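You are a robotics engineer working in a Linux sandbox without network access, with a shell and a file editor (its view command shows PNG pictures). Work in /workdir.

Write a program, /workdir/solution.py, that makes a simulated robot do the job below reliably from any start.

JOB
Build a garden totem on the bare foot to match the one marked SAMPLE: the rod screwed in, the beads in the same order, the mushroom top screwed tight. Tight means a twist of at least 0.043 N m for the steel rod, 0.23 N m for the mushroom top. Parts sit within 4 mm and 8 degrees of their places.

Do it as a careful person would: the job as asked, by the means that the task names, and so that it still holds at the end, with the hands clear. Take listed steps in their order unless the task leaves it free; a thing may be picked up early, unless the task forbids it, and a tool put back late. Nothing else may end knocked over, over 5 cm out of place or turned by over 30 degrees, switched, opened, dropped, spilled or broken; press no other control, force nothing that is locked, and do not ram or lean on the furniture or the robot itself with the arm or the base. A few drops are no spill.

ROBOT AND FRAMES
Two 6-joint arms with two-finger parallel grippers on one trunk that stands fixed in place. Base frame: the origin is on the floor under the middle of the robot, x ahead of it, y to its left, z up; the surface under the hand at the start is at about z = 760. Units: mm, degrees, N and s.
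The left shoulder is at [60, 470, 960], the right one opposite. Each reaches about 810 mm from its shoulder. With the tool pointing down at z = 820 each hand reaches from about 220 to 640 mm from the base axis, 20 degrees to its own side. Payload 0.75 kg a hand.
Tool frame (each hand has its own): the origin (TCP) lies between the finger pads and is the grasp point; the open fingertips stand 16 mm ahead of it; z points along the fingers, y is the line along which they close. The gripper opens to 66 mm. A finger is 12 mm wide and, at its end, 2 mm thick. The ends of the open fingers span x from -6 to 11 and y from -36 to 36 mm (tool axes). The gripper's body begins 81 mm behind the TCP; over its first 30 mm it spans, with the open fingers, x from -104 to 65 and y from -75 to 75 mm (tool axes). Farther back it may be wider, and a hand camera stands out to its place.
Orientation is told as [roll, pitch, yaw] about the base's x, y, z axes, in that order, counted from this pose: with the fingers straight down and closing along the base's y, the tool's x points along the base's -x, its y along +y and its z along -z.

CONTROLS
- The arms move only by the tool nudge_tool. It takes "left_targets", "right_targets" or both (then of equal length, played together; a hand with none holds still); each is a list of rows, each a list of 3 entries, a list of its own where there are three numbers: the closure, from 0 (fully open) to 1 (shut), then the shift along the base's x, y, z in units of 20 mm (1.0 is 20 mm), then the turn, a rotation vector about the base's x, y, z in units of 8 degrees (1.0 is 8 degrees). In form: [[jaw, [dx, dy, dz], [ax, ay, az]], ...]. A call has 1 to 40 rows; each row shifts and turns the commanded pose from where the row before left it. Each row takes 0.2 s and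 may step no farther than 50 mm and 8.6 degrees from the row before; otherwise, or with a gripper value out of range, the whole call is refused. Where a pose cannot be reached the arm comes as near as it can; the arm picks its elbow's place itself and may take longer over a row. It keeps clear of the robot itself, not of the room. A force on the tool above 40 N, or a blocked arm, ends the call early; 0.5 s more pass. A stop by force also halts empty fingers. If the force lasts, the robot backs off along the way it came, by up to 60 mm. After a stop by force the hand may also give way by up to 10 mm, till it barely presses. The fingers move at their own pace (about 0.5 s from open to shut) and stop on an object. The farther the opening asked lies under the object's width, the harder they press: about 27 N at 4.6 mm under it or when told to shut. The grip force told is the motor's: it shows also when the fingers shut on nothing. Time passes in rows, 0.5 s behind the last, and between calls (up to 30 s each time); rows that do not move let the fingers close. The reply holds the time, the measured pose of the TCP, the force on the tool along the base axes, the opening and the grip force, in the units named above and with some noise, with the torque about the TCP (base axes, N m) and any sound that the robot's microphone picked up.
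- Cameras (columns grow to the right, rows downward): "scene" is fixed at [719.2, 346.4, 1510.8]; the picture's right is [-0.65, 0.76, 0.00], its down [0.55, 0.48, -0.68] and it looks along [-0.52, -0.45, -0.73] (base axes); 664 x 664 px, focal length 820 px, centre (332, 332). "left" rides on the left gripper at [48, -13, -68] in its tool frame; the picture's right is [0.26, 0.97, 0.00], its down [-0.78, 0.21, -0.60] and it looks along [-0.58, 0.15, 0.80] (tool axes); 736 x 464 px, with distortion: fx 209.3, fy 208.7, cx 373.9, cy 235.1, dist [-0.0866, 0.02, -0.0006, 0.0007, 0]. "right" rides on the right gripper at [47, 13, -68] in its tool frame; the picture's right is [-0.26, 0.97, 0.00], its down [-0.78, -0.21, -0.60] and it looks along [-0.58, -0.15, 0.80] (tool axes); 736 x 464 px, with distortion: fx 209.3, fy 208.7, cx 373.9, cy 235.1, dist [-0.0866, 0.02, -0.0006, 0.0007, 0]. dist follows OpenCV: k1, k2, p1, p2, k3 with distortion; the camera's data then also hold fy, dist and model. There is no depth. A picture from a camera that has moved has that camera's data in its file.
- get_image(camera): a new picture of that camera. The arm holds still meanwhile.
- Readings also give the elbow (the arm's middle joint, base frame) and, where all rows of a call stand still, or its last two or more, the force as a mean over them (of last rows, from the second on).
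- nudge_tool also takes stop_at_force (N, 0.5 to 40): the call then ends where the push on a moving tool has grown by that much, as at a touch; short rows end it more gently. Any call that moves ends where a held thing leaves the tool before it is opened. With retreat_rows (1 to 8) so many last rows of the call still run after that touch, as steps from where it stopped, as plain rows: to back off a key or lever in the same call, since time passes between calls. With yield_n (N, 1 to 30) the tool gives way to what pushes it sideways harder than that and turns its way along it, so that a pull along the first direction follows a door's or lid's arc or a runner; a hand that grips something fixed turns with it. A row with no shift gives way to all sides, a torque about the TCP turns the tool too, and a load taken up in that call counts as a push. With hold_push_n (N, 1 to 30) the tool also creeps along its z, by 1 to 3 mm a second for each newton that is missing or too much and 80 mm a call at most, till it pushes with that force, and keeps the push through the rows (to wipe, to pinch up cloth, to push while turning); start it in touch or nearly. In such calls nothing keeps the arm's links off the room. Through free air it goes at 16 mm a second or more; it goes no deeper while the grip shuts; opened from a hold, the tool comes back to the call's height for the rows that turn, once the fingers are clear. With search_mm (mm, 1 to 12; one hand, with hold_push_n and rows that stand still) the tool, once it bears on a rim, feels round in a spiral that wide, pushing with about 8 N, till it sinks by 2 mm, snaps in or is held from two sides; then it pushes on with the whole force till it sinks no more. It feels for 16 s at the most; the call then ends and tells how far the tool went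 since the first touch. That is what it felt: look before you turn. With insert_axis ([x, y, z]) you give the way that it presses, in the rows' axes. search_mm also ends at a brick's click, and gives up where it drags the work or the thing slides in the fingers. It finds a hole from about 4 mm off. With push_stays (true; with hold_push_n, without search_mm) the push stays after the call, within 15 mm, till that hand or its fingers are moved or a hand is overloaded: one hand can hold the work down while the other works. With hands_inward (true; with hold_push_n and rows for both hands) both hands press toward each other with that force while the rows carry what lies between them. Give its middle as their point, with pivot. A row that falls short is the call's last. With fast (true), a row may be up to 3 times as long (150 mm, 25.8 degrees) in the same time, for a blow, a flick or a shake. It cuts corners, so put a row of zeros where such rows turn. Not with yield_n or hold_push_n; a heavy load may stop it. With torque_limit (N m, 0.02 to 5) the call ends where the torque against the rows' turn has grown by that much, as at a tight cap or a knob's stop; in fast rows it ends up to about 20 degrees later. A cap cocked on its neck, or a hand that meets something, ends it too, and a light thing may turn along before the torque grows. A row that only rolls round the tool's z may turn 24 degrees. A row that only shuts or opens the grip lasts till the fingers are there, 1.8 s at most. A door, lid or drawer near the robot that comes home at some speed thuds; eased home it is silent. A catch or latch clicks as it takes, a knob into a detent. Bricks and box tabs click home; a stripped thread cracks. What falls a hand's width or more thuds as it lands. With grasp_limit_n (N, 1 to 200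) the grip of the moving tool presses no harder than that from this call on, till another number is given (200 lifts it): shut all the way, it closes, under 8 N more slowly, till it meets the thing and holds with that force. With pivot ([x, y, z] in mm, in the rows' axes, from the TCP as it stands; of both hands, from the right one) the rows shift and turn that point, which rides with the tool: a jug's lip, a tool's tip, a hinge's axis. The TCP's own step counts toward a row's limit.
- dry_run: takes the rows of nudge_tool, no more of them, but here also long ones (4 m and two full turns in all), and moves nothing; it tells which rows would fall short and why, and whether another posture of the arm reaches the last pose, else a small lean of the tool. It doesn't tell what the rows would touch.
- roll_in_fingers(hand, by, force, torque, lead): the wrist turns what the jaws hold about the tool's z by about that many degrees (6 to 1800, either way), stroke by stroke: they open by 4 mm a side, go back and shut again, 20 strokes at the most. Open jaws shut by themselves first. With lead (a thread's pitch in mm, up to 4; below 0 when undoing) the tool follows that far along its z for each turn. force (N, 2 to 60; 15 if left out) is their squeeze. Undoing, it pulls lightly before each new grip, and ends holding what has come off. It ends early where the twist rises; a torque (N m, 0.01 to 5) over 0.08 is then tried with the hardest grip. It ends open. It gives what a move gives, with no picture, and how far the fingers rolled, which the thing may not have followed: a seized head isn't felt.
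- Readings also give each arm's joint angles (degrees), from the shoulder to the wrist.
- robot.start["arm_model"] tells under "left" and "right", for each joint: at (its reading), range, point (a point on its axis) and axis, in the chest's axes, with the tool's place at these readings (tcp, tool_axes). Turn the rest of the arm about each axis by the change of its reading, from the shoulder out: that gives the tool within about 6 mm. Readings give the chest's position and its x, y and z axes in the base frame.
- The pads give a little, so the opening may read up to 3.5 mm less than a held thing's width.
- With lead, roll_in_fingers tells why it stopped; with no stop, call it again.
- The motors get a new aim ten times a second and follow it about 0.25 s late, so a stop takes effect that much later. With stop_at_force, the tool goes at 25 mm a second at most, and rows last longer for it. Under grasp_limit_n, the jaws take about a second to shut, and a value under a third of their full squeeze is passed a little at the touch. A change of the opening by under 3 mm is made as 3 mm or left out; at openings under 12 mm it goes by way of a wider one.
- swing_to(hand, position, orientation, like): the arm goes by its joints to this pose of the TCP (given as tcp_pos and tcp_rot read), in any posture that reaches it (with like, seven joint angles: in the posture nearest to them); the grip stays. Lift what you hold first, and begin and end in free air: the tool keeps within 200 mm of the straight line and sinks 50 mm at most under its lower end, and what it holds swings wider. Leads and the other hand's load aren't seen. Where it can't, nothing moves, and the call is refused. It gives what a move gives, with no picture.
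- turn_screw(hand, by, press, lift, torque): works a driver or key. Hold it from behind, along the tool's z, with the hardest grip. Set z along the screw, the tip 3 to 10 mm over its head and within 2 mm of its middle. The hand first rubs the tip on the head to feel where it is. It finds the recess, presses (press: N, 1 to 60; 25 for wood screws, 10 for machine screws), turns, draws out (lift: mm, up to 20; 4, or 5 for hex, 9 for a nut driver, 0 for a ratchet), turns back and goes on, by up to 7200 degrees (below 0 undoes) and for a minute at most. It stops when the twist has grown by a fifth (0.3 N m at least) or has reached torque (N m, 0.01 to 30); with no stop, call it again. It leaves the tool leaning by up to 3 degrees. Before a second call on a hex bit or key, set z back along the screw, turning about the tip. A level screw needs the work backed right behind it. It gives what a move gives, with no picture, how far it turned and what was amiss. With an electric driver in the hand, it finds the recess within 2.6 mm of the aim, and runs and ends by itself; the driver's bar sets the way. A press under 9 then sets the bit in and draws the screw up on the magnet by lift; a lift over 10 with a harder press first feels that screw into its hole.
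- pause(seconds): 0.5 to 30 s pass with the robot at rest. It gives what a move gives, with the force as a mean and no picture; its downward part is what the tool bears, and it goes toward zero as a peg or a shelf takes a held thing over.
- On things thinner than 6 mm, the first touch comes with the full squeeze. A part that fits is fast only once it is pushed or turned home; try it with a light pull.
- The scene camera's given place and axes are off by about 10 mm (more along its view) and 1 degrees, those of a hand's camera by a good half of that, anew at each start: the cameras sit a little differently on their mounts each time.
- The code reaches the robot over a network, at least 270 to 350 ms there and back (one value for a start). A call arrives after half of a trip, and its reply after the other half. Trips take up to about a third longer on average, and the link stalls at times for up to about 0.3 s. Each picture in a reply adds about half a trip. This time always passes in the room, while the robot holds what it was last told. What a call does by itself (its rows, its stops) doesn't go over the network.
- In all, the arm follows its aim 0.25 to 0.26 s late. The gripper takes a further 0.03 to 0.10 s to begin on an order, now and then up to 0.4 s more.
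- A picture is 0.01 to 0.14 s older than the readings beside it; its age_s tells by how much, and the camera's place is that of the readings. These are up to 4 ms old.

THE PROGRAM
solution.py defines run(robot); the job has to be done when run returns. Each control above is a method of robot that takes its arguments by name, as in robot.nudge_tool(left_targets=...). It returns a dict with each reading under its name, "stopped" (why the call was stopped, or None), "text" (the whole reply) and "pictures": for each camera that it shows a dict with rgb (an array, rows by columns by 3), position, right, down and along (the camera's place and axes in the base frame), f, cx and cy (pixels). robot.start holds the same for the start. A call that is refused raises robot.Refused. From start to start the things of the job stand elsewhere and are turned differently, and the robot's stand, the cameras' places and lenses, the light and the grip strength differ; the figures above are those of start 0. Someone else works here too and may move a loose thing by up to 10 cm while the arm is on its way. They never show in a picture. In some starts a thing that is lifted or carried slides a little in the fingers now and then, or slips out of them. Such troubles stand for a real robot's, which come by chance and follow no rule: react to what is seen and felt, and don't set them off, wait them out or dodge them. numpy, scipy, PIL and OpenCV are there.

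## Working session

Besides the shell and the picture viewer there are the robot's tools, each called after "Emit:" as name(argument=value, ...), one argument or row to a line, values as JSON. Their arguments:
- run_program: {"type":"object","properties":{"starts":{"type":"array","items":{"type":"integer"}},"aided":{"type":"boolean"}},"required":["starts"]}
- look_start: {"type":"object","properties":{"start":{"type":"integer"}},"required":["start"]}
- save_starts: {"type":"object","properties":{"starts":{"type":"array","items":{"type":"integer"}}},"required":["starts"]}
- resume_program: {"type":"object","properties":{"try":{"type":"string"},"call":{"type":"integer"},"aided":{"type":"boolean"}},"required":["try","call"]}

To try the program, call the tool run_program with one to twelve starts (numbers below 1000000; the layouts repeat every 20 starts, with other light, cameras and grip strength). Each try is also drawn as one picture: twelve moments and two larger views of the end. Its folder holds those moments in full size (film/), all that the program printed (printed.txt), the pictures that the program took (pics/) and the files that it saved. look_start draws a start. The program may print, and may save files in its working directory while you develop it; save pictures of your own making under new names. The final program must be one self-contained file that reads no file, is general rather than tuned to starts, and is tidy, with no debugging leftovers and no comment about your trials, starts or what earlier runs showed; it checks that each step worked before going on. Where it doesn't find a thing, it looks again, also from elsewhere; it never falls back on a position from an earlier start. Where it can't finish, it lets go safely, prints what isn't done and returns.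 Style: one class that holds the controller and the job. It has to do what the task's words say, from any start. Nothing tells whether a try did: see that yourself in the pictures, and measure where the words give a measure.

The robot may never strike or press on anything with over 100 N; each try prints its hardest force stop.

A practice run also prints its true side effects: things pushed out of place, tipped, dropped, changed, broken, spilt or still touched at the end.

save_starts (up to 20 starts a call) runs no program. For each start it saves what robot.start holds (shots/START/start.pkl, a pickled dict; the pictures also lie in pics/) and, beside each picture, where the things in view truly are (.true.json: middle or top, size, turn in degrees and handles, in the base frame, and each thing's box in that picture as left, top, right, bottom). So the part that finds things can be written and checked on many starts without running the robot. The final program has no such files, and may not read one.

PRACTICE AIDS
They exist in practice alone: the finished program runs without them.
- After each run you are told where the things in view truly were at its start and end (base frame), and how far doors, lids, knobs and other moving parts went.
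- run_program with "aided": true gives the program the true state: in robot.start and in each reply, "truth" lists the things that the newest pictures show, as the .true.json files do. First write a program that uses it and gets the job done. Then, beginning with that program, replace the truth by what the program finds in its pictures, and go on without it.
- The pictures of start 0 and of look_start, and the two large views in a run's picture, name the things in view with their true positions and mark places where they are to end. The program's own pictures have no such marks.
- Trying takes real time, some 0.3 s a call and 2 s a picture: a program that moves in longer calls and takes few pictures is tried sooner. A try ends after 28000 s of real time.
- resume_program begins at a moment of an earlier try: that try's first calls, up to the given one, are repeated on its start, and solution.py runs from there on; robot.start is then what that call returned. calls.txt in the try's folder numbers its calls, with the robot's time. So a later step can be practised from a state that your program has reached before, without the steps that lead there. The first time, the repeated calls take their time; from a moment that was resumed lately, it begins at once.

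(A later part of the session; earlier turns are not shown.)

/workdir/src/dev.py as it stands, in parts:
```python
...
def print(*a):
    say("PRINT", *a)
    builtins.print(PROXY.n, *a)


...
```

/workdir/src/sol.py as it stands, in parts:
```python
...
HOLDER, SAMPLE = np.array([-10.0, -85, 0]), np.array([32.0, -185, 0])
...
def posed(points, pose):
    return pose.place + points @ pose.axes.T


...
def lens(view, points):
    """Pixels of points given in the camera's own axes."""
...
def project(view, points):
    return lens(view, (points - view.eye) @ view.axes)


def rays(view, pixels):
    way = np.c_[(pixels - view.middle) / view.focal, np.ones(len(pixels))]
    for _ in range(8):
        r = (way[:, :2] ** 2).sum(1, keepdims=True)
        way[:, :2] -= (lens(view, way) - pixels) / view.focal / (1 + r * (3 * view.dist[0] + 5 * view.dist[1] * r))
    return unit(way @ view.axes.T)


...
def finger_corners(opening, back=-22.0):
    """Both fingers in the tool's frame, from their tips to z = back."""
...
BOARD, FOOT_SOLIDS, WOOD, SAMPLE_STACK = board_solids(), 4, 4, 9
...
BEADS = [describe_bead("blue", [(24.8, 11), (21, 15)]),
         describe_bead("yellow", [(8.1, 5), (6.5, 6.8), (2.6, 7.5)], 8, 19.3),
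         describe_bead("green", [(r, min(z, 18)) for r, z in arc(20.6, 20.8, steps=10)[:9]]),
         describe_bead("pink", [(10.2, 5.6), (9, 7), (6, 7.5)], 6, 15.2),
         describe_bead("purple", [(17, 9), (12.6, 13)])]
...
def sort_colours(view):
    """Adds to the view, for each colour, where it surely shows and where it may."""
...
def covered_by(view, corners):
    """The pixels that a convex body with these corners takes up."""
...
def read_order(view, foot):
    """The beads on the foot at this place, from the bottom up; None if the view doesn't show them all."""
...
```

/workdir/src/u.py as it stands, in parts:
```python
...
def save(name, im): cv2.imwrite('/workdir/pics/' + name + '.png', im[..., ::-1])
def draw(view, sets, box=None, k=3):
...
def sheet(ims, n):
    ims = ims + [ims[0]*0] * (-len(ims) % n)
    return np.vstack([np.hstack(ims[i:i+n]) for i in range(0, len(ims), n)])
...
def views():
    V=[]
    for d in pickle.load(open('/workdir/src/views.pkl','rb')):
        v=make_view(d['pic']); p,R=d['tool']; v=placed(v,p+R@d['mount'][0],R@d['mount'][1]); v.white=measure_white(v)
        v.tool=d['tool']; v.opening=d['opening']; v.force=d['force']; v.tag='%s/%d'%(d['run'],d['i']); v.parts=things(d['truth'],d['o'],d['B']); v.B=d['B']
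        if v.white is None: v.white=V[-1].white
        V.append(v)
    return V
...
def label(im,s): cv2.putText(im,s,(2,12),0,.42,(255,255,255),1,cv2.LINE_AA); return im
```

Emit:
run_program(
  starts=[0,7,2],
  aided=true,
)

```text
start 0: the program ran to its end; ended at 904 s after 474 calls; force stops 0; side effects: none; picture: runs/018_start0/film.png
truly, at the start (base frame, mm): blue bead middle [305.0, -56.0, 785.0], turned 60.0 degrees; yellow bead middle [306.0, -153.0, 778.0], turned -118.0 degrees; green bead middle [484.0, -146.0, 788.0], turned -23.0 degrees; pink bead middle [304.0, 231.0, 768.0], turned 177.0 degrees; purple bead middle [450.0, 66.0, 783.0], turned -89.0 degrees; steel rod middle [415.0, -135.0, 842.0], turned -90.0 degrees; mushroom top middle [369.0, 152.0, 790.0], turned -52.0 degrees; sample totem middle [457.0, -235.0, 866.0], turned -90.0 degrees; bare totem foot middle [425.0, -50.0, 785.0], turned -90.0 degrees; totem board middle [395.0, -50.0, 780.0], turned -90.0 degrees; phone middle [659.0, 183.0, 765.0], turned -126.0 degrees
truly, at the end (base frame, mm): blue bead middle [424.0, -50.0, 815.0], turned 72.0 degrees; yellow bead middle [426.0, -50.0, 838.0], turned -103.0 degrees; green bead middle [425.0, -49.0, 863.0], turned 75.0 degrees; pink bead middle [425.0, -49.0, 889.0], turned -129.0 degrees; purple bead middle [426.0, -50.0, 909.0], turned -102.0 degrees; mushroom top middle [425.0, -50.0, 941.0], turned -179.0 degrees; sample totem middle [457.0, -235.0, 866.0], turned -90.0 degrees
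truly, parts that move: phone side button slides from 0 (shut) to 1 (open) mm: -0 at the start, -0 to -0 on the way, -0 at the end

start 7: the program ran to its end; ended at 915 s after 431 calls; force stops 0; side effects: none; picture: runs/018_start7/film.png
truly, at the start (base frame, mm): blue bead middle [402.0, -65.0, 785.0], turned -94.0 degrees; yellow bead middle [555.0, 155.0, 778.0], turned -90.0 degrees; green bead middle [416.0, 46.0, 788.0], turned -88.0 degrees; pink bead middle [550.0, 341.0, 768.0], turned 26.0 degrees; purple bead middle [399.0, 156.0, 783.0], turned -176.0 degrees; steel rod middle [515.0, -35.0, 842.0], turned -90.0 degrees; mushroom top middle [475.0, 146.0, 790.0], turned -84.0 degrees; sample totem middle [557.0, -135.0, 866.0], turned -90.0 degrees; totem board middle [495.0, 50.0, 780.0], turned -90.0 degrees; bare totem foot middle [525.0, 50.0, 785.0], turned -90.0 degrees
truly, at the end (base frame, mm): blue bead middle [526.0, 50.0, 815.0], turned -76.0 degrees; yellow bead middle [525.0, 49.0, 838.0], turned -117.0 degrees; green bead middle [525.0, 50.0, 863.0], turned -83.0 degrees; pink bead middle [526.0, 50.0, 889.0], turned 25.0 degrees; purple bead middle [526.0, 50.0, 909.0], turned 151.0 degrees; mushroom top middle [525.0, 50.0, 941.0], turned 144.0 degrees
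13 Trouble: the sample's beads can't be made out

start 2: the program ran to its end; ended at 875 s after 457 calls; force stops 0; side effects: none; picture: runs/018_start2/film.png
truly, at the start (base frame, mm): blue bead middle [262.0, 85.0, 785.0], turned 23.0 degrees; yellow bead middle [254.0, 208.0, 778.0], turned 34.0 degrees; green bead middle [256.0, -92.0, 788.0], turned -90.0 degrees; pink bead middle [348.0, 326.0, 778.0], turned 165.0 degrees; purple bead middle [413.0, 9.0, 783.0], turned -170.0 degrees; steel rod middle [365.0, 15.0, 842.0], turned -90.0 degrees; mushroom top middle [453.0, 183.0, 790.0], turned 75.0 degrees; sample totem middle [407.0, -85.0, 866.0], turned -90.0 degrees; bare totem foot middle [375.0, 100.0, 785.0], turned -90.0 degrees; totem board middle [345.0, 100.0, 780.0], turned -90.0 degrees
truly, at the end (base frame, mm): blue bead middle [375.0, 99.0, 815.0], turned 32.0 degrees; yellow bead middle [375.0, 99.0, 838.0], turned 38.0 degrees; green bead middle [375.0, 100.0, 863.0], turned -70.0 degrees; pink bead middle [375.0, 99.0, 889.0], turned 139.0 degrees; purple bead middle [375.0, 100.0, 909.0], turned 47.0 degrees; mushroom top middle [376.0, 99.0, 941.0], turned -43.0 degrees; dusty tile middle [555.0, -550.0, 763.0], turned -104.0 degrees
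140 Trouble: stopped in row 14 (left hand): the held thing left the tool; the commanded pose is now the measured one
206 Trouble: stopped in row 8 (left hand): the held thing left the tool; the commanded pose is now the measured one
```

```bash
cd /workdir; cut -c1-300 runs/018_start2/log.txt | grep -v "lock_on" | sed -n 1,150p
```

```text
   0     0 == STEP find_board
   6     8 == STEP read_sample
   9    19   look left q0.53 at [-23.8 -81.4 214.1] dq [ 0.  -0.1  0.  -0.3  1.9 -1.8] foot [0. 0.] cpu 0.4 | pu [ 0.2  0.5 -0.1] t0/0 q0.68
   9    19   view_spot [  32. -185.   95.] 230 0.70 0 -> view 
  11    24   look left q0.50 at [ -64.1 -128.5  211.2] dq [-0.1  0.  -0.1  0.4  1.6 -2.2] foot [0.1 0.4] cpu 0.3 | pu [-0.1  0.1 -0.1] t0/0 q0.57; mu [ 0.5  0.4 -0.6] t0/0 q0.70
  11    24   view_spot [  32. -185.   95.] 230 0.70 0.60 -> view 
  13    30   look left q0.56 at [ 52.1 -74.3 210.4] dq [-0.   0.1  0.   0.3  1.4 -2.6] foot [0. 0.] cpu 0.4 | gr [-1.1 -1.3 -0.1] t0/0 q0.57
  13    30   view_spot [  32. -185.   95.] 230 0.70 -0.60 -> view 
  13    30 == STEP add steel rod
  13    30   grasp steel rod left pose pose([-10. -85.  72.] z[0.0, 0.0, 1.0]) true [-10. -85.  72.] t0 y-90 q [-57.1  26.3  87.6   1.2  39.6  -0.6] lean 25 lack 0.0
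  16    38   look left q0.60 at [ -9.8 -86.2 197.1] dq [-0.1  0.1  0.   0.4  1.4 -2.3] foot [0. 0.] cpu 0.3 | gr [-0.7 -0.6 -0.1] t0/0 q0.58; pu [-0.   0.3 -0. ] t0/0 q0.71
  16    38   sight view steel rod pose([-10. -85.  72.] z[0.0, 0.0, 1.0]) [0.5 0.5 0.5] -> pose([ -9.6 -85.   72. ] z[0.0, -0.0, 1.0] q0.48) | true [-10. -85.  72.] t0 y-90
  18    40   look left q0.55 at [ -9.8 -85.1 154.4] dq [-0.1  0.1  0.   0.5  1.4 -2.3] foot [-0.1  0.2] cpu 0.3 | gr [-0.7 -0.5  0.1] t0/0 q0.56; pu [-0.   0.1 -0.3] t0/0 q0.68
  18    40   sight view steel rod pose([ -9.6 -85.   72. ] z[0.0, -0.0, 1.0] q0.48) [0.5 0.5 0.5] -> pose([ -9.7 -85.   71.9] z[0.0, -0.0, 1.0] q0.44) | true [-10. -85.  72.] t0 y-90
  20    43   look left q0.55 at [ -9.7 -84.8 130. ] dq [-0.1  0.   0.   0.5  1.4 -2.4] foot [-0.2  0.3] cpu 0.3 | gr [-0.7 -0.4  0.2] t0/0 q0.54; pu [ 0.1  0.  -0.5] t0/0 q0.69
  20    43   sight view steel rod pose([ -9.7 -85.   71.9] z[0.0, -0.0, 1.0] q0.44) [0.5 0.5 0.5] -> pose([ -9.4 -85.5  71.8] z[0.01, -0.01, 1.0] q0.50) | true [-10. -85.  72.] t0 y-90
  20    43   approach steel rod -> pose([ -9.3 -85.7 129.4] z[0.24, -0.34, -0.91]) | true [-10. -85.  72.] t0 y-90
  22    47   pick_up steel rod -> left | true [ -9. -84. 110.] t0 y-92
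  24    50   look left q0.58 at [ -1.2   1.  178. ] dq [-0.1  0.1  0.1  0.4  1.4 -2.4] foot [0.1 0.3] cpu 0.3 | gr [-0.6 -0.2  0. ] t0/0 q0.65; pu [-0.1  0.1 -0.1] t0/0 q0.77; mu [ 0.5  0.8 -0.8] t0/0 q0.76
  24    50      held steel rod est [ -1.5   0.9 119.8] t0 true [ -1.   0. 122.] t1 y-87 foot [ 0.  0. 15.] t0 y-90 w 6.8
  24    50      hold changed pose([24. -0. 53.] z[-0.42, -0.0, -0.91]) -> pose([25.4 -0.4 52.8] z[-0.46, 0.01, -0.89] q0.52) est [ -2.6   1.7 119.4]
  26    52   look left q0.57 at [  9.8   3.5 164.2] dq [-0.1  0.1  0.   0.4  1.5 -2.4] foot [0.2 0.1] cpu 0.4 | gr [-0.7 -0.4  0.1] t0/0 q0.60; pu [ 0.1 -0.1 -0.2] t0/0 q0.69; mu [ 0.7  0.5 -0.9] t0/0 q0.69
  26    52      held steel rod est [  8.7   4.  105.6] t2 true [ 10.   3. 108.] t1 y-87 foot [ 0.  0. 15.] t0 y-90 w 6.8
  33    62   touch [6.9 5.7 0. ] got 2.4 end [ 8.9  3.7 27.6] F [ 0.1 -0.5  5.8] true [ 11.   2. 102.] t1 y-89 foot [ 0.  0. 15.] t0 y-90
  35    63   look left q0.56 at [  3.7  -1.8 164.7] dq [-0.1  0.1  0.   0.4  1.5 -2.4] foot [0.2 0.2] cpu 0.4 | gr [-0.6 -0.   0.1] t0/0 q0.59; pu [-0.   0.1 -0.1] t0/0 q0.72; mu [ 0.7  0.5 -0.9] t0/0 q0.72
  35    63      held steel rod est [  3.   -1.4 106. ] t2 true [  4.  -2. 109.] t0 y-89 foot [ 0.  0. 15.] t0 y-90 w 6.5
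  44    76   touch [0. 0. 0.] got 2.1 end [ 3.  -1.5 27.9] F [0.1 0.6 6.4] true [  5.  -3. 102.] t1 y-91 foot [ 0.  0. 15.] t0 y-90
  46    77   look left q0.54 at [  3.7  -1.4 164.1] dq [-0.1  0.1  0.   0.3  1.4 -2.4] foot [0.2 0.1] cpu 0.4 | gr [-0.6 -0.4  0.1] t0/0 q0.60; pu [ 0.  -0.1 -0.2] t0/0 q0.75; mu [ 0.6  0.4 -0.8] t0/0 q0.72
  46    77      held steel rod est [  3.   -0.8 105.4] t2 true [  3.  -1. 108.] t1 y-91 foot [ 0.  0. 15.] t0 y-90 w 6.8
  55    89   touch [0. 0. 0.] got 2.3 end [ 3.3 -2.6 27.7] F [ 1.3 -2.   7.9] true [  5.  -3. 102.] t1 y-92 foot [ 0.  0. 15.] t0 y-90
  57    90   look left q0.57 at [  5.4  -2.5 164.3] dq [-0.1  0.1  0.   0.3  1.4 -2.4] foot [0.2 0.1] cpu 0.4 | gr [-0.7 -0.4  0.1] t0/0 q0.60; pu [ 0.   0.1 -0.1] t0/0 q0.71; mu [ 0.6  0.4 -0.9] t0/0 q0.72
  57    90      held steel rod est [  4.6  -2.1 105.6] t2 true [  5.  -2. 108.] t1 y-92 foot [ 0.  0. 15.] t0 y-90 w 6.8
  64   100   touch [1.5 0.  0. ] got 1.9 end [ 5.  -2.6 28.1] F [ 0.7 -0.5  5.4] true [  6.  -3. 102.] t1 y-93 foot [ 0.  0. 15.] t0 y-90
  66   101   look left q0.56 at [  2.6  -2.4 164.7] dq [-0.1  0.1  0.   0.3  1.4 -2.4] foot [0.3 0.1] cpu 0.4 | gr [-0.6 -0.4  0.2] t0/0 q0.59; pu [ 0.1 -0.1 -0.2] t0/0 q0.71; mu [ 0.8  0.6 -1. ] t0/0 q0.70
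  66   101      held steel rod est [  1.8  -2.  106. ] t2 true [  2.  -2. 108.] t2 y-93 foot [ 0.  0. 15.] t0 y-90 w 6.8
  73   111   touch [-1.5  0.   0. ] got 4.5 end [-0.3 -1.  25.5] F [-2.7  2.4  5.1] true [  1.  -2. 100.] t1 y-94 foot [ 0.  0. 16.] t1 y-90
  75   114   let_go left 206.00 -> None 
  76   114   look left q0.55 at [  3.   -2.9 207.1] dq [-0.1  0.1  0.   0.4  1.4 -2.5] foot [0.2 0.1] cpu 0.4 | gr [-0.6 -0.5 -0. ] t0/0 q0.62; pu [-0.1  0.2 -0.2] t0/0 q0.77; mu [ 0.4  0.7 -0.8] t0/0 q0.77
  76   114   sight view steel rod pose([ 0.2  0.1 95.5] z[0.0, 0.0, 1.0]) [0.7 0.7 4. ] -> pose([ 0.8 -0.  97.2] z[0.01, -0.0, 1.0] q0.66) | true [ 0.  0. 99.] t0 y-94
  76   114 == STEP tighten_rod
  79   119   look left q0.59 at [  3.1  -3.1 207.8] dq [-0.   0.   0.   0.2  1.5 -2.5] foot [0.3 0. ] cpu 0.5 | bl [-0.1  0.4  0.2] t0/0 q0.62; gr [-0.7 -1.1 -0.1] t0/0 q0.64; mu [ 0.3  0.7 -0.6] t0/0 q0.77
  79   119   sight view steel rod pose([ 0.3  0.  95.5] z[0.0, 0.0, 1.0]) [0.7 0.7 4. ] -> pose([ 0.7  0.  97. ] z[0.0, 0.0, 1.0] q0.59) | true [ 0.  0. 99.] t0 y-94
  79   119   rise_over plan(left 239) steel rod -> 5.03 | true [ 0.  0. 99.] t0 y-94
  82   125   look left q0.54 at [  2.4   2.3 155.5] dq [-0.   0.   0.1  0.4  1.5 -2.5] foot [ 0.2 -0.3] cpu 0.3 | bl [-0.   0.1  0.4] t0/0 q0.56; ye [-0.4  0.3 -0.5] t0/0 q0.54; pi [ -0.5  13.1 -10.5] t0/0 q0.48; pu [0.2 0.3 0.1] t0/0 q0.61
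  84   130   look left q0.54 at [ -2.6  -2.1 154.3] dq [-0.1  0.1  0.1  0.3  1.5 -2.5] foot [ 0.4 -0.3] cpu 0.4 | ye [ 0.1 -0.  -0.6] t0/0 q0.44; pi [ 0.5 -1.1 -0.6] t0/0 q0.46; pu [ 0.1  0.4 -0.1] t0/0 q0.70; mu [-5.  -0.3  4.4] t109/0 q0.67
  85   134   begin_strokes plan(left 239) 147.03 -> -0.02 
  89   144   stroke h147.0 f200 Tz 0.03 turn 241 [ 1. -1. 98.] t0 y25 foot [ 1. -1. 15.] t0 y-90 Fz [  8.1 -10.1   2.7]
  93   154   stroke h146.2 f200 Tz 0.04 turn 240 [ 1. -1. 98.] t0 y145 foot [ 1. -1. 15.] t0 y-90 Fz [ 5.5 -6.2  2.4]
  97   164   stroke h145.4 f200 Tz 0.06 turn 241 [ 0.  0. 97.] t0 y-96 foot [ 0.  0. 15.] t0 y-91 Fz [ 3.  -2.9  0.7]
 102   175   stroke h144.5 f200 Tz 0.00 turn 239 [ 0. -1. 96.] t0 y25 foot [ 0. -1. 15.] t0 y-91 Fz [ 9.5 -8.9  1.1]
 108   187   stroke h143.7 f200 Tz 0.02 turn 239 [ 1. -1. 95.] t0 y146 foot [ 1. -1. 15.] t0 y-91 Fz [ 7.7 -9.   1.1]
 112   197   stroke h142.9 f200 Tz 0.01 turn 241 [ 0. -1. 94.] t0 y-95 foot [ 0. -1. 15.] t0 y-91 Fz [ 3.2 -2.7  0.1]
 116   207   stroke h142.0 f200 Tz -0.01 turn 240 [ 0.  0. 93.] t0 y25 foot [ 0.  0. 15.] t0 y-91 Fz [ 5.3 -6.  -0.7]
 120   217   stroke h142.0 f200 Tz 0.01 turn 240 [ 0.  0. 93.] t0 y145 foot [ 0.  0. 15.] t0 y-91 Fz [ 8.1 -9.4  0.3]
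 123   223   look left q0.57 at [  3.3  -3.3 204.4] dq [-0.1  0.   0.   0.3  1.5 -2.5] foot [ 0.1 -0.1] cpu 0.5 | bl [-0.1  0.   0. ] t0/0 q0.58; gr [-0.7 -1.4 -0.1] t0/0 q0.64; mu [ 0.7  1.2 -5.7] t52/0 q0.80
 123   223   sight view steel rod pose([ 0.1 -0.1 95.5] z[0.0, 0.0, 1.0]) [0.7 0.7 4. ] -> pose([-0.3  0.5 93.3] z[-0.0, 0.0, 1.0] q0.59) | true [ 0.  0. 93.] t0 y145
 123   223   rise_over plan(left 239) steel rod -> 1.25 | true [ 0.  0. 93.] t0 y145
 126   229   look left q0.55 at [  0.5   1.5 150.2] dq [-0.1 -0.   0.1  0.3  1.5 -2.5] foot [ 0.1 -0.2] cpu 0.4 | bl [ 0.2 -0.   0.5] t0/0 q0.60; ye [-0.4  0.1 -0.6] t0/0 q0.50; pi [ -0.6  13.1 -10.5] t0/0 q0.44; pu [0.1 0.3 0.2] t0/0 q0.60
 128   234   look left q0.53 at [ -5.4  -3.1 149.6] dq [-0.1  0.1  0.1  0.2  1.5 -2.5] foot [ 0.4 -0.2] cpu 0.5 | pi [ 0.3 -1.4 -0.5] t0/0 q0.49; pu [ 0.1  0.2 -0.1] t0/0 q0.71; mu [-3.7 -0.   3.6] t53/0 q0.79
 129   238   begin_strokes plan(left 239) 143.25 -> 0.01 
 136   252   stroke h143.3 f200 Tz 0.09 turn 235 [ 0.  0. 92.] t0 y-90 foot [ 0.  0. 15.] t0 y-91 Fz [ 5.7 -5.5 -4.5]
 140   260    # ['stopped in row 14 (left hand): the held thing left the tool; the commanded pose is now the measured one']
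 140   260 PRINT Trouble: stopped in row 14 (left hand): the held thing left the tool; the commanded pose is now the measured one
 143   264   recover -> None 
 146   271   look left q0.59 at [  2.5  -4.3 207.3] dq [ 0.   0.   0.1  0.2  1.5 -2.4] foot [-0.1 -0.2] cpu 0.6 | bl [-0.   0.2  0. ] t0/0 q0.65; gr [-0.7 -1.2 -0.1] t0/0 q0.60; mu [ 0.3  0.6 -0.6] t0/0 q0.70
 146   271   sight view steel rod pose([-0.1 -0.2 95.5] z[0.0, 0.0, 1.0]) [0.7 0.7 4. ] -> pose([-0.6  0.4 93.5] z[-0.0, 0.01, 1.0] q0.58) | true [ 0. -1. 92.] t0 y-95
 146   271   rise_over plan(left 239) steel rod -> 1.54 | true [ 0. -1. 92.] t0 y-95
 149   277   look left q0.55 at [  0.2   1.8 151.2] dq [-0.   0.   0.1  0.3  1.5 -2.4] foot [ 0.  -0.4] cpu 0.5 | bl [ 0.3 -0.1  0.6] t0/0 q0.59; ye [-0.3  0.1 -0.5] t0/0 q0.45; pi [ -0.6  13.5 -10.4] t0/0 q0.51; pu [0.1 0.3 0.2] t0/0 q0.59
 151   281   look left q0.54 at [ -3.   -2.  151.5] dq [-0.1  0.   0.1  0.3  1.6 -2.5] foot [ 0.3 -0.4] cpu 0.5 | ye [ 0.3  0.  -0.6] t0/0 q0.42; pi [ 0.4 -1.3 -0.4] t0/0 q0.48; pu [ 0.   0.3 -0.2] t0/0 q0.69; mu [-5.1 -0.1  4. ] t107/0 q0.62
 152   286   begin_strokes plan(left 239) 143.54 -> 0.05 
 159   300   stroke h143.5 f200 Tz 0.09 turn -1 [ 1. -1. 92.] t0 y-94 foot [ 1. -1. 15.] t0 y-90 Fz [ 6.6 -8.9 -0.2]
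 164   311   stroke h142.7 f200 Tz 0.06 turn 0 [ 1. -1. 92.] t0 y-94 foot [ 1. -1. 15.] t0 y-90 Fz [ 8.3 -9.1  0.4]
 171   325   stroke h142.0 f200 Tz 0.08 turn 0 [ 1. -1. 92.] t0 y-94 foot [ 1. -1. 15.] t0 y-90 Fz [ 4.  -4.5  0.3]
 178   338   stroke h142.0 f200 Tz 0.06 turn 0 [ 1. -1. 92.] t0 y-94 foot [ 1. -1. 15.] t0 y-90 Fz [ 6.7 -9.5  1.2]
 181   345   look left q0.58 at [  4.1  -5.6 209.9] dq [-0.   0.   0.1  0.2  1.6 -2.5] foot [ 0.5 -0.4] cpu 0.5 | bl [-0.   0.3  0.2] t0/0 q0.60; gr [-0.6 -0.9 -0.1] t0/0 q0.61; mu [ 0.3  1.4 -5.6] t50/0 q0.84
 181   345   sight view steel rod pose([ 0.5 -0.4 95.5] z[0.0, 0.0, 1.0]) [0.7 0.7 4. ] -> pose([ 0.3  0.1 92.5] z[-0.0, 0.0, 1.0] q0.49) | true [ 1. -1. 92.] t0 y-94
 181   345   rise_over plan(left 239) steel rod -> 0.52 | true [ 1. -1. 92.] t0 y-94
 184   351   look left q0.52 at [  3.3   0.  151.4] dq [-0.  -0.   0.1  0.3  1.5 -2.5] foot [ 0.7 -0.7] cpu 0.5 | bl [ 0.3 -0.1  0.5] t0/0 q0.59; ye [-0.4  0.2 -0.6] t0/0 q0.49; pi [ -0.3  13.  -10.5] t0/0 q0.45; pu [0.2 0.2 0.1] t0/0 q0.59
 186   356   look left q0.53 at [ -3.2  -4.8 149.3] dq [-0.1  0.   0.1  0.3  1.6 -2.5] foot [ 0.7 -0.6] cpu 0.5 | ye [ 0.3  0.1 -0.6] t0/0 q0.42; pi [ 0.2 -0.9 -0.6] t0/0 q0.50; pu [ 0.   0.3 -0.1] t0/0 q0.66; mu [-5.3 -0.5  5. ] t90/0 q0.77
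 187   361   begin_strokes plan(left 239) 142.52 -> 0.05 
 194   375   stroke h142.5 f200 Tz 0.14 turn 0 [ 1. -1. 92.] t0 y-94 foot [ 1. -1. 15.] t0 y-90 Fz [ 6.6 -9.2  1.3]
 201   388   stroke h142.0 f200 Tz 0.09 turn 1 [ 0.  0. 92.] t0 y-95 foot [ 0.  0. 15.] t0 y-91 Fz [ 7.5 -7.7  1.1]
 206   396    # ['stopped in row 8 (left hand): the held thing left the tool; the commanded pose is now the measured one']
 206   396 PRINT Trouble: stopped in row 8 (left hand): the held thing left the tool; the commanded pose is now the measured one
 209   400   recover -> None 
 212   404   look left q0.59 at [  3.6  -3.8 208.8] dq [-0.   0.   0.   0.2  1.5 -2.3] foot [-0.3 -0. ] cpu 0.6 | bl [0.  0.3 0.1] t0/0 q0.58; gr [-0.7 -1.  -0. ] t0/0 q0.61; mu [ 0.3  0.6 -0.7] t0/0 q0.76
 212   404   sight view steel rod pose([-0.3 -0.  95.5] z[0.0, 0.0, 1.0]) [0.7 0.7 4. ] -> pose([-0.7  0.5 92.4] z[-0.0, 0.01, 1.0] q0.51) | true [ 0. -1. 92.] t0 y-94
 212   404   rise_over plan(left 239) steel rod -> 0.43 | true [ 0. -1. 92.] t0 y-94
 215   410   look left q0.54 at [  0.6   2.2 149.7] dq [ 0.   0.   0.1  0.2  1.6 -2.4] foot [-0.4 -0.2] cpu 0.5 | bl [ 0.3 -0.   0.7] t0/0 q0.60; ye [-0.5  0.4 -0.6] t0/0 q0.45; pi [ -0.5  13.4 -10.4] t0/0 q0.55; pu [0.2 0.4 0.1] t0/0 q0.58
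 217   415   look left q0.54 at [ -3.2  -2.1 150.2] dq [-0.1  0.1  0.1  0.2  1.6 -2.3] foot [-0.  -0.2] cpu 0.6 | pi [ 0.7 -1.4 -0.6] t0/0 q0.52; pu [ 0.1  0.3 -0.1] t0/0 q0.69; mu [-5.4 -0.4  4.9] t91/0 q0.74
 218   420   begin_strokes plan(left 239) 142.43 -> 0.01 
 224   432   stroke h142.4 f200 Tz 0.11 turn 1 [ 1. -1. 92.] t0 y-95 foot [ 1. -1. 15.] t0 y-91 Fz [ 6.6 -7.9  1.6]
 229   443   stroke h142.0 f200 Tz 0.06 turn 0 [ 0. -1. 92.] t0 y-95 foot [ 0. -1. 15.] t0 y-91 Fz [ 4.6 -6.6 -0.2]
 236   457   stroke h142.0 f200 Tz 0.10 turn 0 [ 1. -1. 92.] t0 y-95 foot [ 1. -1. 15.] t0 y-91 Fz [ 5.7 -7.7  0.8]
 236   457 == STEP add blue bead
 236   457   grasp blue bead left pose pose([-112.7  -15.    15.7] z[0.0, 0.0, 1.0] q0.60) true [-113.  -15.   15.] t0 y23 q [-63.3  26.6 108.2   0.7  33.5  -2. ] lean 10 lack 0.0
 239   466   look left q0.42 at [-111.8  -20.7   88.5] dq [-0.2  0.3 -0.2  0.5  1.6 -2.5] foot [ 0.  -0.2] cpu 0.5 | bl [-0.2  0.1  0.1] t0/0 q0.66; pu [-0.1  1.  -0. ] t0/0 q0.65; mu [ 0.4  1.6 -0.7] t0/0 q0.53
 241   469   look left q0.43 at [-112.1  -18.8   47.6] dq [-0.2  0.3 -0.2  0.5  1.5 -2.5] foot [-0.1 -0.2] cpu 0.5 | bl [-0.5  0.  -0.2] t0/0 q0.64; pu [-0.5  1.1  0. ] t0/0 q0.54; mu [ 1.3  1.7 -0.7] t0/0 q0.44
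 243   472   look left q0.37 at [-113.6  -17.2   22.5] dq [-0.2  0.2 -0.1  0.5  1.5 -2.5] foot [-0.1 -0. ] cpu 0.5 | bl [-0.6  0.  -0.3] t0/0 q0.48
 243   472   approach blue bead -> pose([-112.7  -16.4   22.1] z[0.09, -0.16, -0.98]) | true [-113.  -15.   15.] t0 y23
 245   476   pick_up blue bead -> left | true [-115.  -14.   51.] t1 y23
 247   480   look left q0.53 at [  0.4   0.8 204.9] dq [-0.   0.3 -0.3  0.2  1.5 -2.1] foot [-0.1 -0.1] cpu 0.4 | gr [-0.5 -0.8 -0.1] t0/0 q0.66; mu [ 0.3  1.1 -0.6] t0/0 q0.74
 247   480      held blue bead est [ -0.9   2.4 197. ] t0 true [ -1.   1. 198.] t1 y32 foot [ 1. -1. 15.] t0 y-91 w 49.0
 249   482   look left q0.55 at [  1.9  -1.5 190.7] dq [ 0.1  0.3 -0.3  0.1  1.6 -1.9] foot [-0.1 -0.1] cpu 0.4 | gr [-0.7 -1.3 -0.1] t0/0 q0.64; mu [ 1.   1.7 -5.8] t56/0 q0.80
 249   482      held blue bead est [  0.6   0.1 182.9] t0 true [  1.  -1. 183.] t1 y33 foot [ 1. -1. 15.] t0 y-91 w 49.0
 256   492   touch [0. 0. 0.] got 13.0 end [  0.4  -0.6 151. ] F [ 1.5 -1.3  2.6] true [  0.  -2. 167.] t0 y33 foot [ 1. -1. 15.] t0 y-91
 259   499   let_go left 199.00 -> None 
 260   499   look left q0.55 at [  0.5  -0.8 197.1] dq [ 0.1  0.4 -0.3  0.1  1.6 -1.9] foot [-0. -0.] cpu 0.6 | gr [-0.7 -1.1 -0.1] t0/0 q0.62; pu [-0.1  0.9 -0.1] t0/0 q0.70; mu [ 1.1  1.8 -6. ] t55/0 q0.80
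 260   499   sight view blue bead pose([-0. -0. 45.] z[0.0, 0.0, 1.0]) [0.7 0.7 4. ] -> pose([ 0.4 -0.  47.6] z[-0.19, 0.05, 0.98] q0.30) | true [ 0. -1. 45.] t0 y32
 260   499 == STEP add yellow bead
 260   499   grasp yellow bead left pose pose([-121.5  108.4    7.4] z[-0.0, 0.0, 1.0] q0.45) true [-121.  108.    8.] t0 y34 q [-54.6  17.2 126.2  -0.1  35.    2.3] lean 0 lack 4.1
 263   506   look left q0.43 at [-120.4  105.8   82.2] dq [ 0.   0.3 -0.1  0.2  1.5 -1.9] foot [0.1 0.1] cpu 0.6 | ye [-0.2  0.5  0.2] t0/0 q0.59; pi [-1.2  1.  -0.6] t0/0 q0.51; pu [-0.5  1.4  0. ] t0/0 q0.56
 265   510   look left q0.40 at [-119.9  104.9   45. ] dq [ 0.   0.2  0.   0.2  1.5 -1.9] foot [ 0.1 -0. ] cpu 0.4 | ye [-0.7  0.7  0.1] t0/0 q0.62
 267   512   look left q0.40 at [-120.7  106.    18.6] dq [ 0.   0.1  0.2  0.3  1.4 -1.9] foot [0.1 0. ] cpu 0.4 | ye [-0.9  1.  -0.1] t0/0 q0.56
 267   512   approach yellow bead -> pose([-120.2  106.6   18.5] z[-0.0, -0.0, -1.0]) | true [-121.  108.    8.] t0 y34
 269   518   pick_up yellow bead -> left | true [-122.  107.   47.] t1 y34
 271   522   look left q0.55 at [  2.4  -1.5 202.6] dq [ 0.   0.   0.1  0.3  1.4 -2. ] foot [ 0.1 -0.1] cpu 0.3 | gr [-0.6 -1.3 -0.1] t0/0 q0.63; mu [ 0.4  1.6 -0.6] t0/0 q0.75
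 271   522      held yellow bead est [  0.4   0.9 191.9] t0 true [  2.  -1. 192.] t0 y39 foot [ 1. -1. 15.] t0 y-91 w 53.3
 273   525   look left q0.52 at [  2.   -2.1 185.6] dq [ 0.1  0.   0.1  0.2  1.4 -1.9] foot [-0.1 -0.1] cpu 0.4 | gr [-0.6 -1.3 -0.1] t0/0 q0.66; mu [ 1.2  2.  -6. ] t52/0 q0.78
 273   525      held yellow bead est [ -0.1   0.4 174.9] t0 true [  1.  -2. 175.] t1 y39 foot [ 1. -1. 15.] t0 y-91 w 53.3
 280   535   touch [0. 0. 0.] got 11.7 end [  0.2  -0.3 152.3] F [0.6 0.  4.3] true [  1.  -2. 160.] t0 y39 foot [ 1. -1. 15.] t0 y-91
 283   542   let_go left 199.00 -> None 
 284   542   look left q0.56 at [  1.3  -2.8 200.1] dq [ 0.1  0.   0.1  0.2  1.4 -1.9] foot [ 0.2 -0.2] cpu 0.5 | gr [-0.5  0.2 -0. ] t0/0 q0.63; pu [ 0.   1.2 -0.1] t0/0 q0.76; mu [ 0.3  1.4 -0.6] t0/0 q0.76
 284   542   sight view yellow bead pose([ 0.2 -0.2 67.5] z[0.0, 0.0, 1.0]) [0.7 0.7 4. ] -> pose([ 0.1  0.2 69.3] z[-0.01, 0.01, 1.0] q0.58) | true [ 1. -1. 68.] t0 y39
 284   542 == STEP add green bead
 284   542   grasp green bead left pose pose([-119.5 -192.8   18. ] z[0.0, 0.0, 1.0] q0.63) true [-119. -193.   18.] t0 y-90 q [-71.7  44.5  76.9   0.8  32.   -0.3] lean 25 lack 0.0
 287   549   look left q0.51 at [-123.8 -194.2   91.1] dq [-0.   0.1  0.   0.1  1.4 -1.9] foot [0. 0.] cpu 0.3 | gr [-0.1  0.4 -0.5] t0/0 q0.56; pu [-0.5  1.2  0. ] t0/0 q0.49
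 289   552   look left q0.48 at [-119.  -192.5   50.3] dq [-0.   0.1  0.   0.1  1.4 -1.9] foot [0. 0.] cpu 0.2 | 
 291   554   look left q0.38 at [-119.4 -192.1   25.1] dq [-0.   0.1  0.   0.1  1.4 -1.9] foot [0. 0.] cpu 0.2 | gr [-0.5  0.8  0.7] t0/0 q0.44
 291   554   approach green bead -> pose([-119.6 -191.9   26.4] z[0.15, -0.4, -0.9]) | true [-119. -193.   18.] t0 y-90
 293   559   pick_up green bead -> left | true [-119. -192.   57.] t0 y-90
 295   563   look left q0.54 at [  1.4   0.3 205.3] dq [ 0.   0.1  0.1  0.1  1.4 -1.8] foot [0.3 0.2] cpu 0.3 | pu [-0.1  1.  -0.1] t0/0 q0.75; mu [ 0.5  1.4 -0.7] t0/0 q0.74
 295   563      held green bead est [  1.4   0.3 198.9] t0 true [  2.   0. 199.] t0 y-70 foot [ 1. -1. 15.] t0 y-91 w 40.0
 297   565   look left q0.55 at [  0.3   1.3 192. ] dq [ 0.   0.2  0.1  0.1  1.4 -1.8] foot [0.4 0.2] cpu 0.3 | pu [-0.   1.2 -0.1] t0/0 q0.79; mu [ 0.5  1.6 -0.8] t0/0 q0.77
 297   565      held green bead est [  0.3   1.3 185.6] t0 true [  1.   1. 185.] t0 y-70 foot [ 1. -1. 15.] t0 y-91 w 40.0
 306   577   touch [0. 0. 0.] got 12.1 end [  0.9   0.9 151.9] F [ 1.5 -0.8  2.9] true [  1.   0. 171.] t0 y-70 foot [ 1. -1. 15.] t0 y-91
 309   584   let_go left 199.00 -> None 
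 310   584   look left q0.55 at [  1.1   0.7 200.2] dq [ 0.   0.1  0.1  0.1  1.4 -1.8] foot [0.5 0.2] cpu 0.4 | pu [-0.1  1.1 -0.1] t0/0 q0.77; mu [ 0.5  1.4 -0.8] t0/0 q0.77
 310   584   sight view green bead pose([ 0.5  0.2 93. ] z[0.0, 0.0, 1.0]) [0.7 0.7 4. ] -> pose([ 0.8  0.4 92.2] z[0.0, 0.02, 1.0] q0.48) | true [ 1.  0. 93.] t0 y-70
 310   584 == STEP add pink bead
 310   584   grasp pink bead left pose pose([-27.2 226.    7.4] z[0.0, 0.0, 1.0] q0.51) true [-26. 225.   8.] t0 y165 q [-27.   16.8 127.   -0.5  34.7   0.2] lean 0 lack 4.0
 313   591   look left q0.35 at [-24.4 224.5  84.3] dq [ 0.   0.1  0.1 -0.2  1.4 -1.5] foot [0.2 0. ] cpu 0.3 | pi [-1.2  0.4  0.4] t0/0 q0.65
 315   594   look left q0.26 at [-24.3 224.5  43.3] dq [ 0.   0.1  0.1 -0.2  1.4 -1.5] foot [0. 0.] cpu 0.5 | pi [-1.4  0.7  0.4] t0/0 q0.69
 317   596   look left q0.27 at [-24.3 224.6  17.6] dq [-0.1  0.2  0.   0.1  1.5 -1.8] foot [-0.  -0.3] cpu 0.4 | pi [-0.8  0.8 -0.1] t0/0 q0.59
 317   596   approach pink bead -> pose([-24.1 224.6  18.5] z[-0.0, -0.0, -1.0]) | true [-26. 225.   8.] t0 y165
 319   601   pick_up pink bead -> left | true [-25. 224.  49.] t0 y165
 321   606   look left q0.56 at [  3.4  -1.8 201.5] dq [ 0.   0.1 -0.   0.2  1.6 -2. ] foot [ 0.2 -0.2] cpu 0.2 | mu [ 0.9  1.9 -6. ] t51/0 q0.80
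 321   606      held pink bead est [  1.6   0.4 191.8] t0 true [  2.  -1. 192.] t0 y140 foot [ 1. -1. 15.] t0 y-91 w 48.2
 323   609   look left q0.58 at [  2.9  -2.5 186.3] dq [ 0.   0.1 -0.   0.2  1.6 -2. ] foot [ 0.  -0.2] cpu 0.3 | mu [ 0.5  1.5 -0.6] t0/0 q0.74
 323   609      held pink bead est [  1.1  -0.4 176.5] t0 true [  2.  -2. 176.] t1 y140 foot [ 1. -1. 15.] t0 y-91 w 48.2
```

View /workdir/runs/018_start2/film.png

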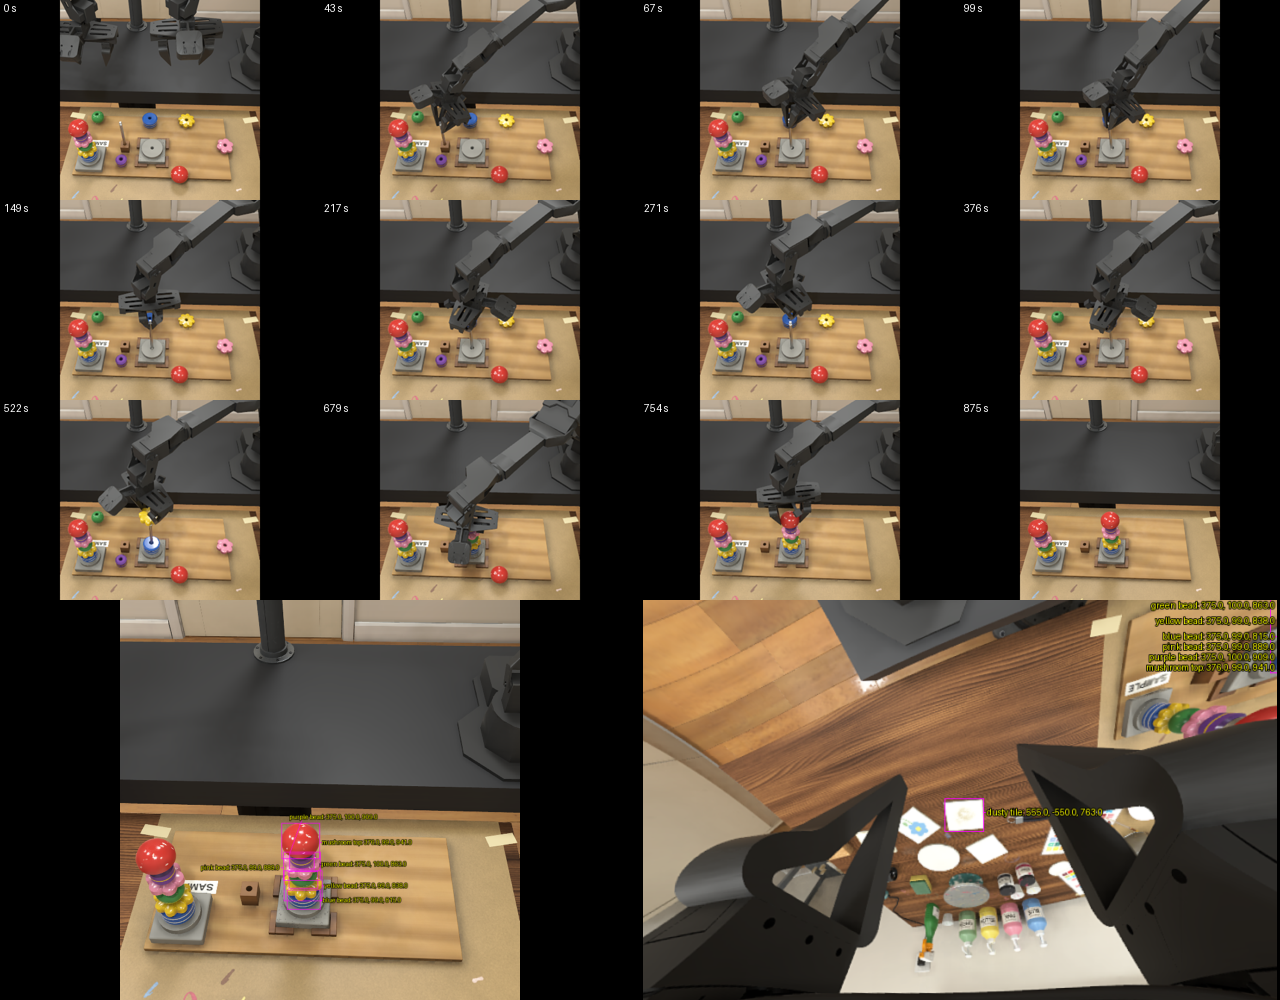

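```bash
cd /workdir; ls runs/018_start2/pics | head -8; sed -n '138,143p' runs/018_start2/calls.txt | cut -c1-200; cd src; cat >> u.py <<'EOF'

def run_views(pattern, want=None):
    out=[]
    for d in sorted(glob.glob('/workdir/runs/'+pattern)):
        try: V=pickle.load(open(d+'/views.pkl','rb'))[0]
        except Exception: continue
        for r in V:
            r=Record(**r); r.dir=d; r.tag=d.split('/')[-1].replace('_start','/')+':%d'%r.n
            if want is None or want(r): out.append(r)
    return out
PICS={}
def load(r):
    if r.dir not in PICS:
        V=pickle.load(open(r.dir+'/views.pkl','rb'))[0]; F=sorted([f for f in glob.glob(r.dir+'/pics/*.png')],key=lambda f:int(f.split('/')[-1].split('_')[0]))
        PICS[r.dir]=dict(zip([v['n'] for v in V][::-1],F[::-1]))
    f=PICS[r.dir][r.n]; assert r.hand in f,(f,r.tag)
    v=Record(eye=r.eye,axes=r.axes,focal=r.lens[0],middle=r.lens[1],dist=r.lens[2],rgb=cv2.imread(f)[...,::-1].astype(np.float32),white=r.white,quality=r.quality,tag=r.tag)
    tool=Record(**r.tool); v.tool=tool; v.carried=[posed(c,tool) for c in finger_corners(r.opening,-45.)]
    sort_colours(v); return v
EOF
cat > t14.py <<'EOF'
from u import *
R=run_views('018*',lambda r:r.n<=16 and r.eye[2]>240); ims=[]
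for r in R:
    v=load(r); stack=covered_by(v,BOARD[SAMPLE_STACK].corners); o=read_order(v,SAMPLE); hs=[]
    for bead in BEADS:
        px=np.argwhere(stack&v.surely[bead.colour])[:,::-1]
        if len(px)<5: hs.append((len(px),)); continue
        w=rays(v,px.astype(float)); d=np.linalg.norm((SAMPLE-v.eye)[:2])-.7*bead.radius
        hs.append((len(px),int(v.eye[2]+d*np.median(w[:,2]/np.linalg.norm(w[:,:2],axis=1)))))
    print(r.tag,v.eye,bool(o),hs); c=project(v,SAMPLE+95*Z).astype(int)
    ims.append(label(draw(v,[project(v,BOARD[SAMPLE_STACK].corners)],(c[0]-70,c[1]-100,c[0]+70,c[1]+100),2),r.tag))
save('g1',sheet(ims,5))
EOF
python3 t14.py
```

```text
000_left.json
000_left.png
000_right.json
000_right.png
000_scene.json
000_scene.png
006_left.json
006_left.png
138 254.7 s nudge_tool
139 256.0 s nudge_tool
140 259.9 s nudge_tool
141 261.4 s nudge_tool
142 262.5 s swing_to
143 264.2 s nudge_tool
018/0:14 [ -73.12 -118.28  245.72] False [(898, 39), (2180, 82), (1006, 95), (2690, 128), (2233, 145)]
```

```bash
cd /workdir; ls; ls src; wc -l src/*.py; ls runs | tail -20
```

```text
dev
pics
runs
shots
solution.py
src
start0
a_head.py
b_cam.py
c_parts.py
carveV.pkl
d_room.py
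dev.py
e_job.py
ed.py
mk.py
o1.txt
o2.txt
p1.py
sol.py
sviews.pkl
t0.py
t1.py
t10.py
t11.py
t12.py
t13.py
t14.py
t2.py
t3.py
t4.py
t5.py
t6.py
t7.py
t8.py
t9.py
u.py
views.pkl
   209 src/a_head.py
   331 src/b_cam.py
   279 src/c_parts.py
   132 src/d_room.py
   157 src/dev.py
   654 src/e_job.py
    11 src/ed.py
     6 src/mk.py
    29 src/p1.py
  1605 src/sol.py
     4 src/t0.py
    13 src/t1.py
    35 src/t10.py
    13 src/t11.py
    18 src/t12.py
    15 src/t13.py
    12 src/t14.py
     4 src/t2.py
    23 src/t3.py
     6 src/t4.py
    21 src/t5.py
    13 src/t6.py
    18 src/t7.py
    24 src/t8.py
    11 src/t9.py
    75 src/u.py
  3718 total
014_start7
015_start20
015_start21
015_start22
015_start23
015_start24
015_start25
015_start27
015_start29
015_start32
015_start34
015_start35
015_start37
016_start0
017_start0
017_start2
017_start7
018_start0
018_start2
018_start7
```

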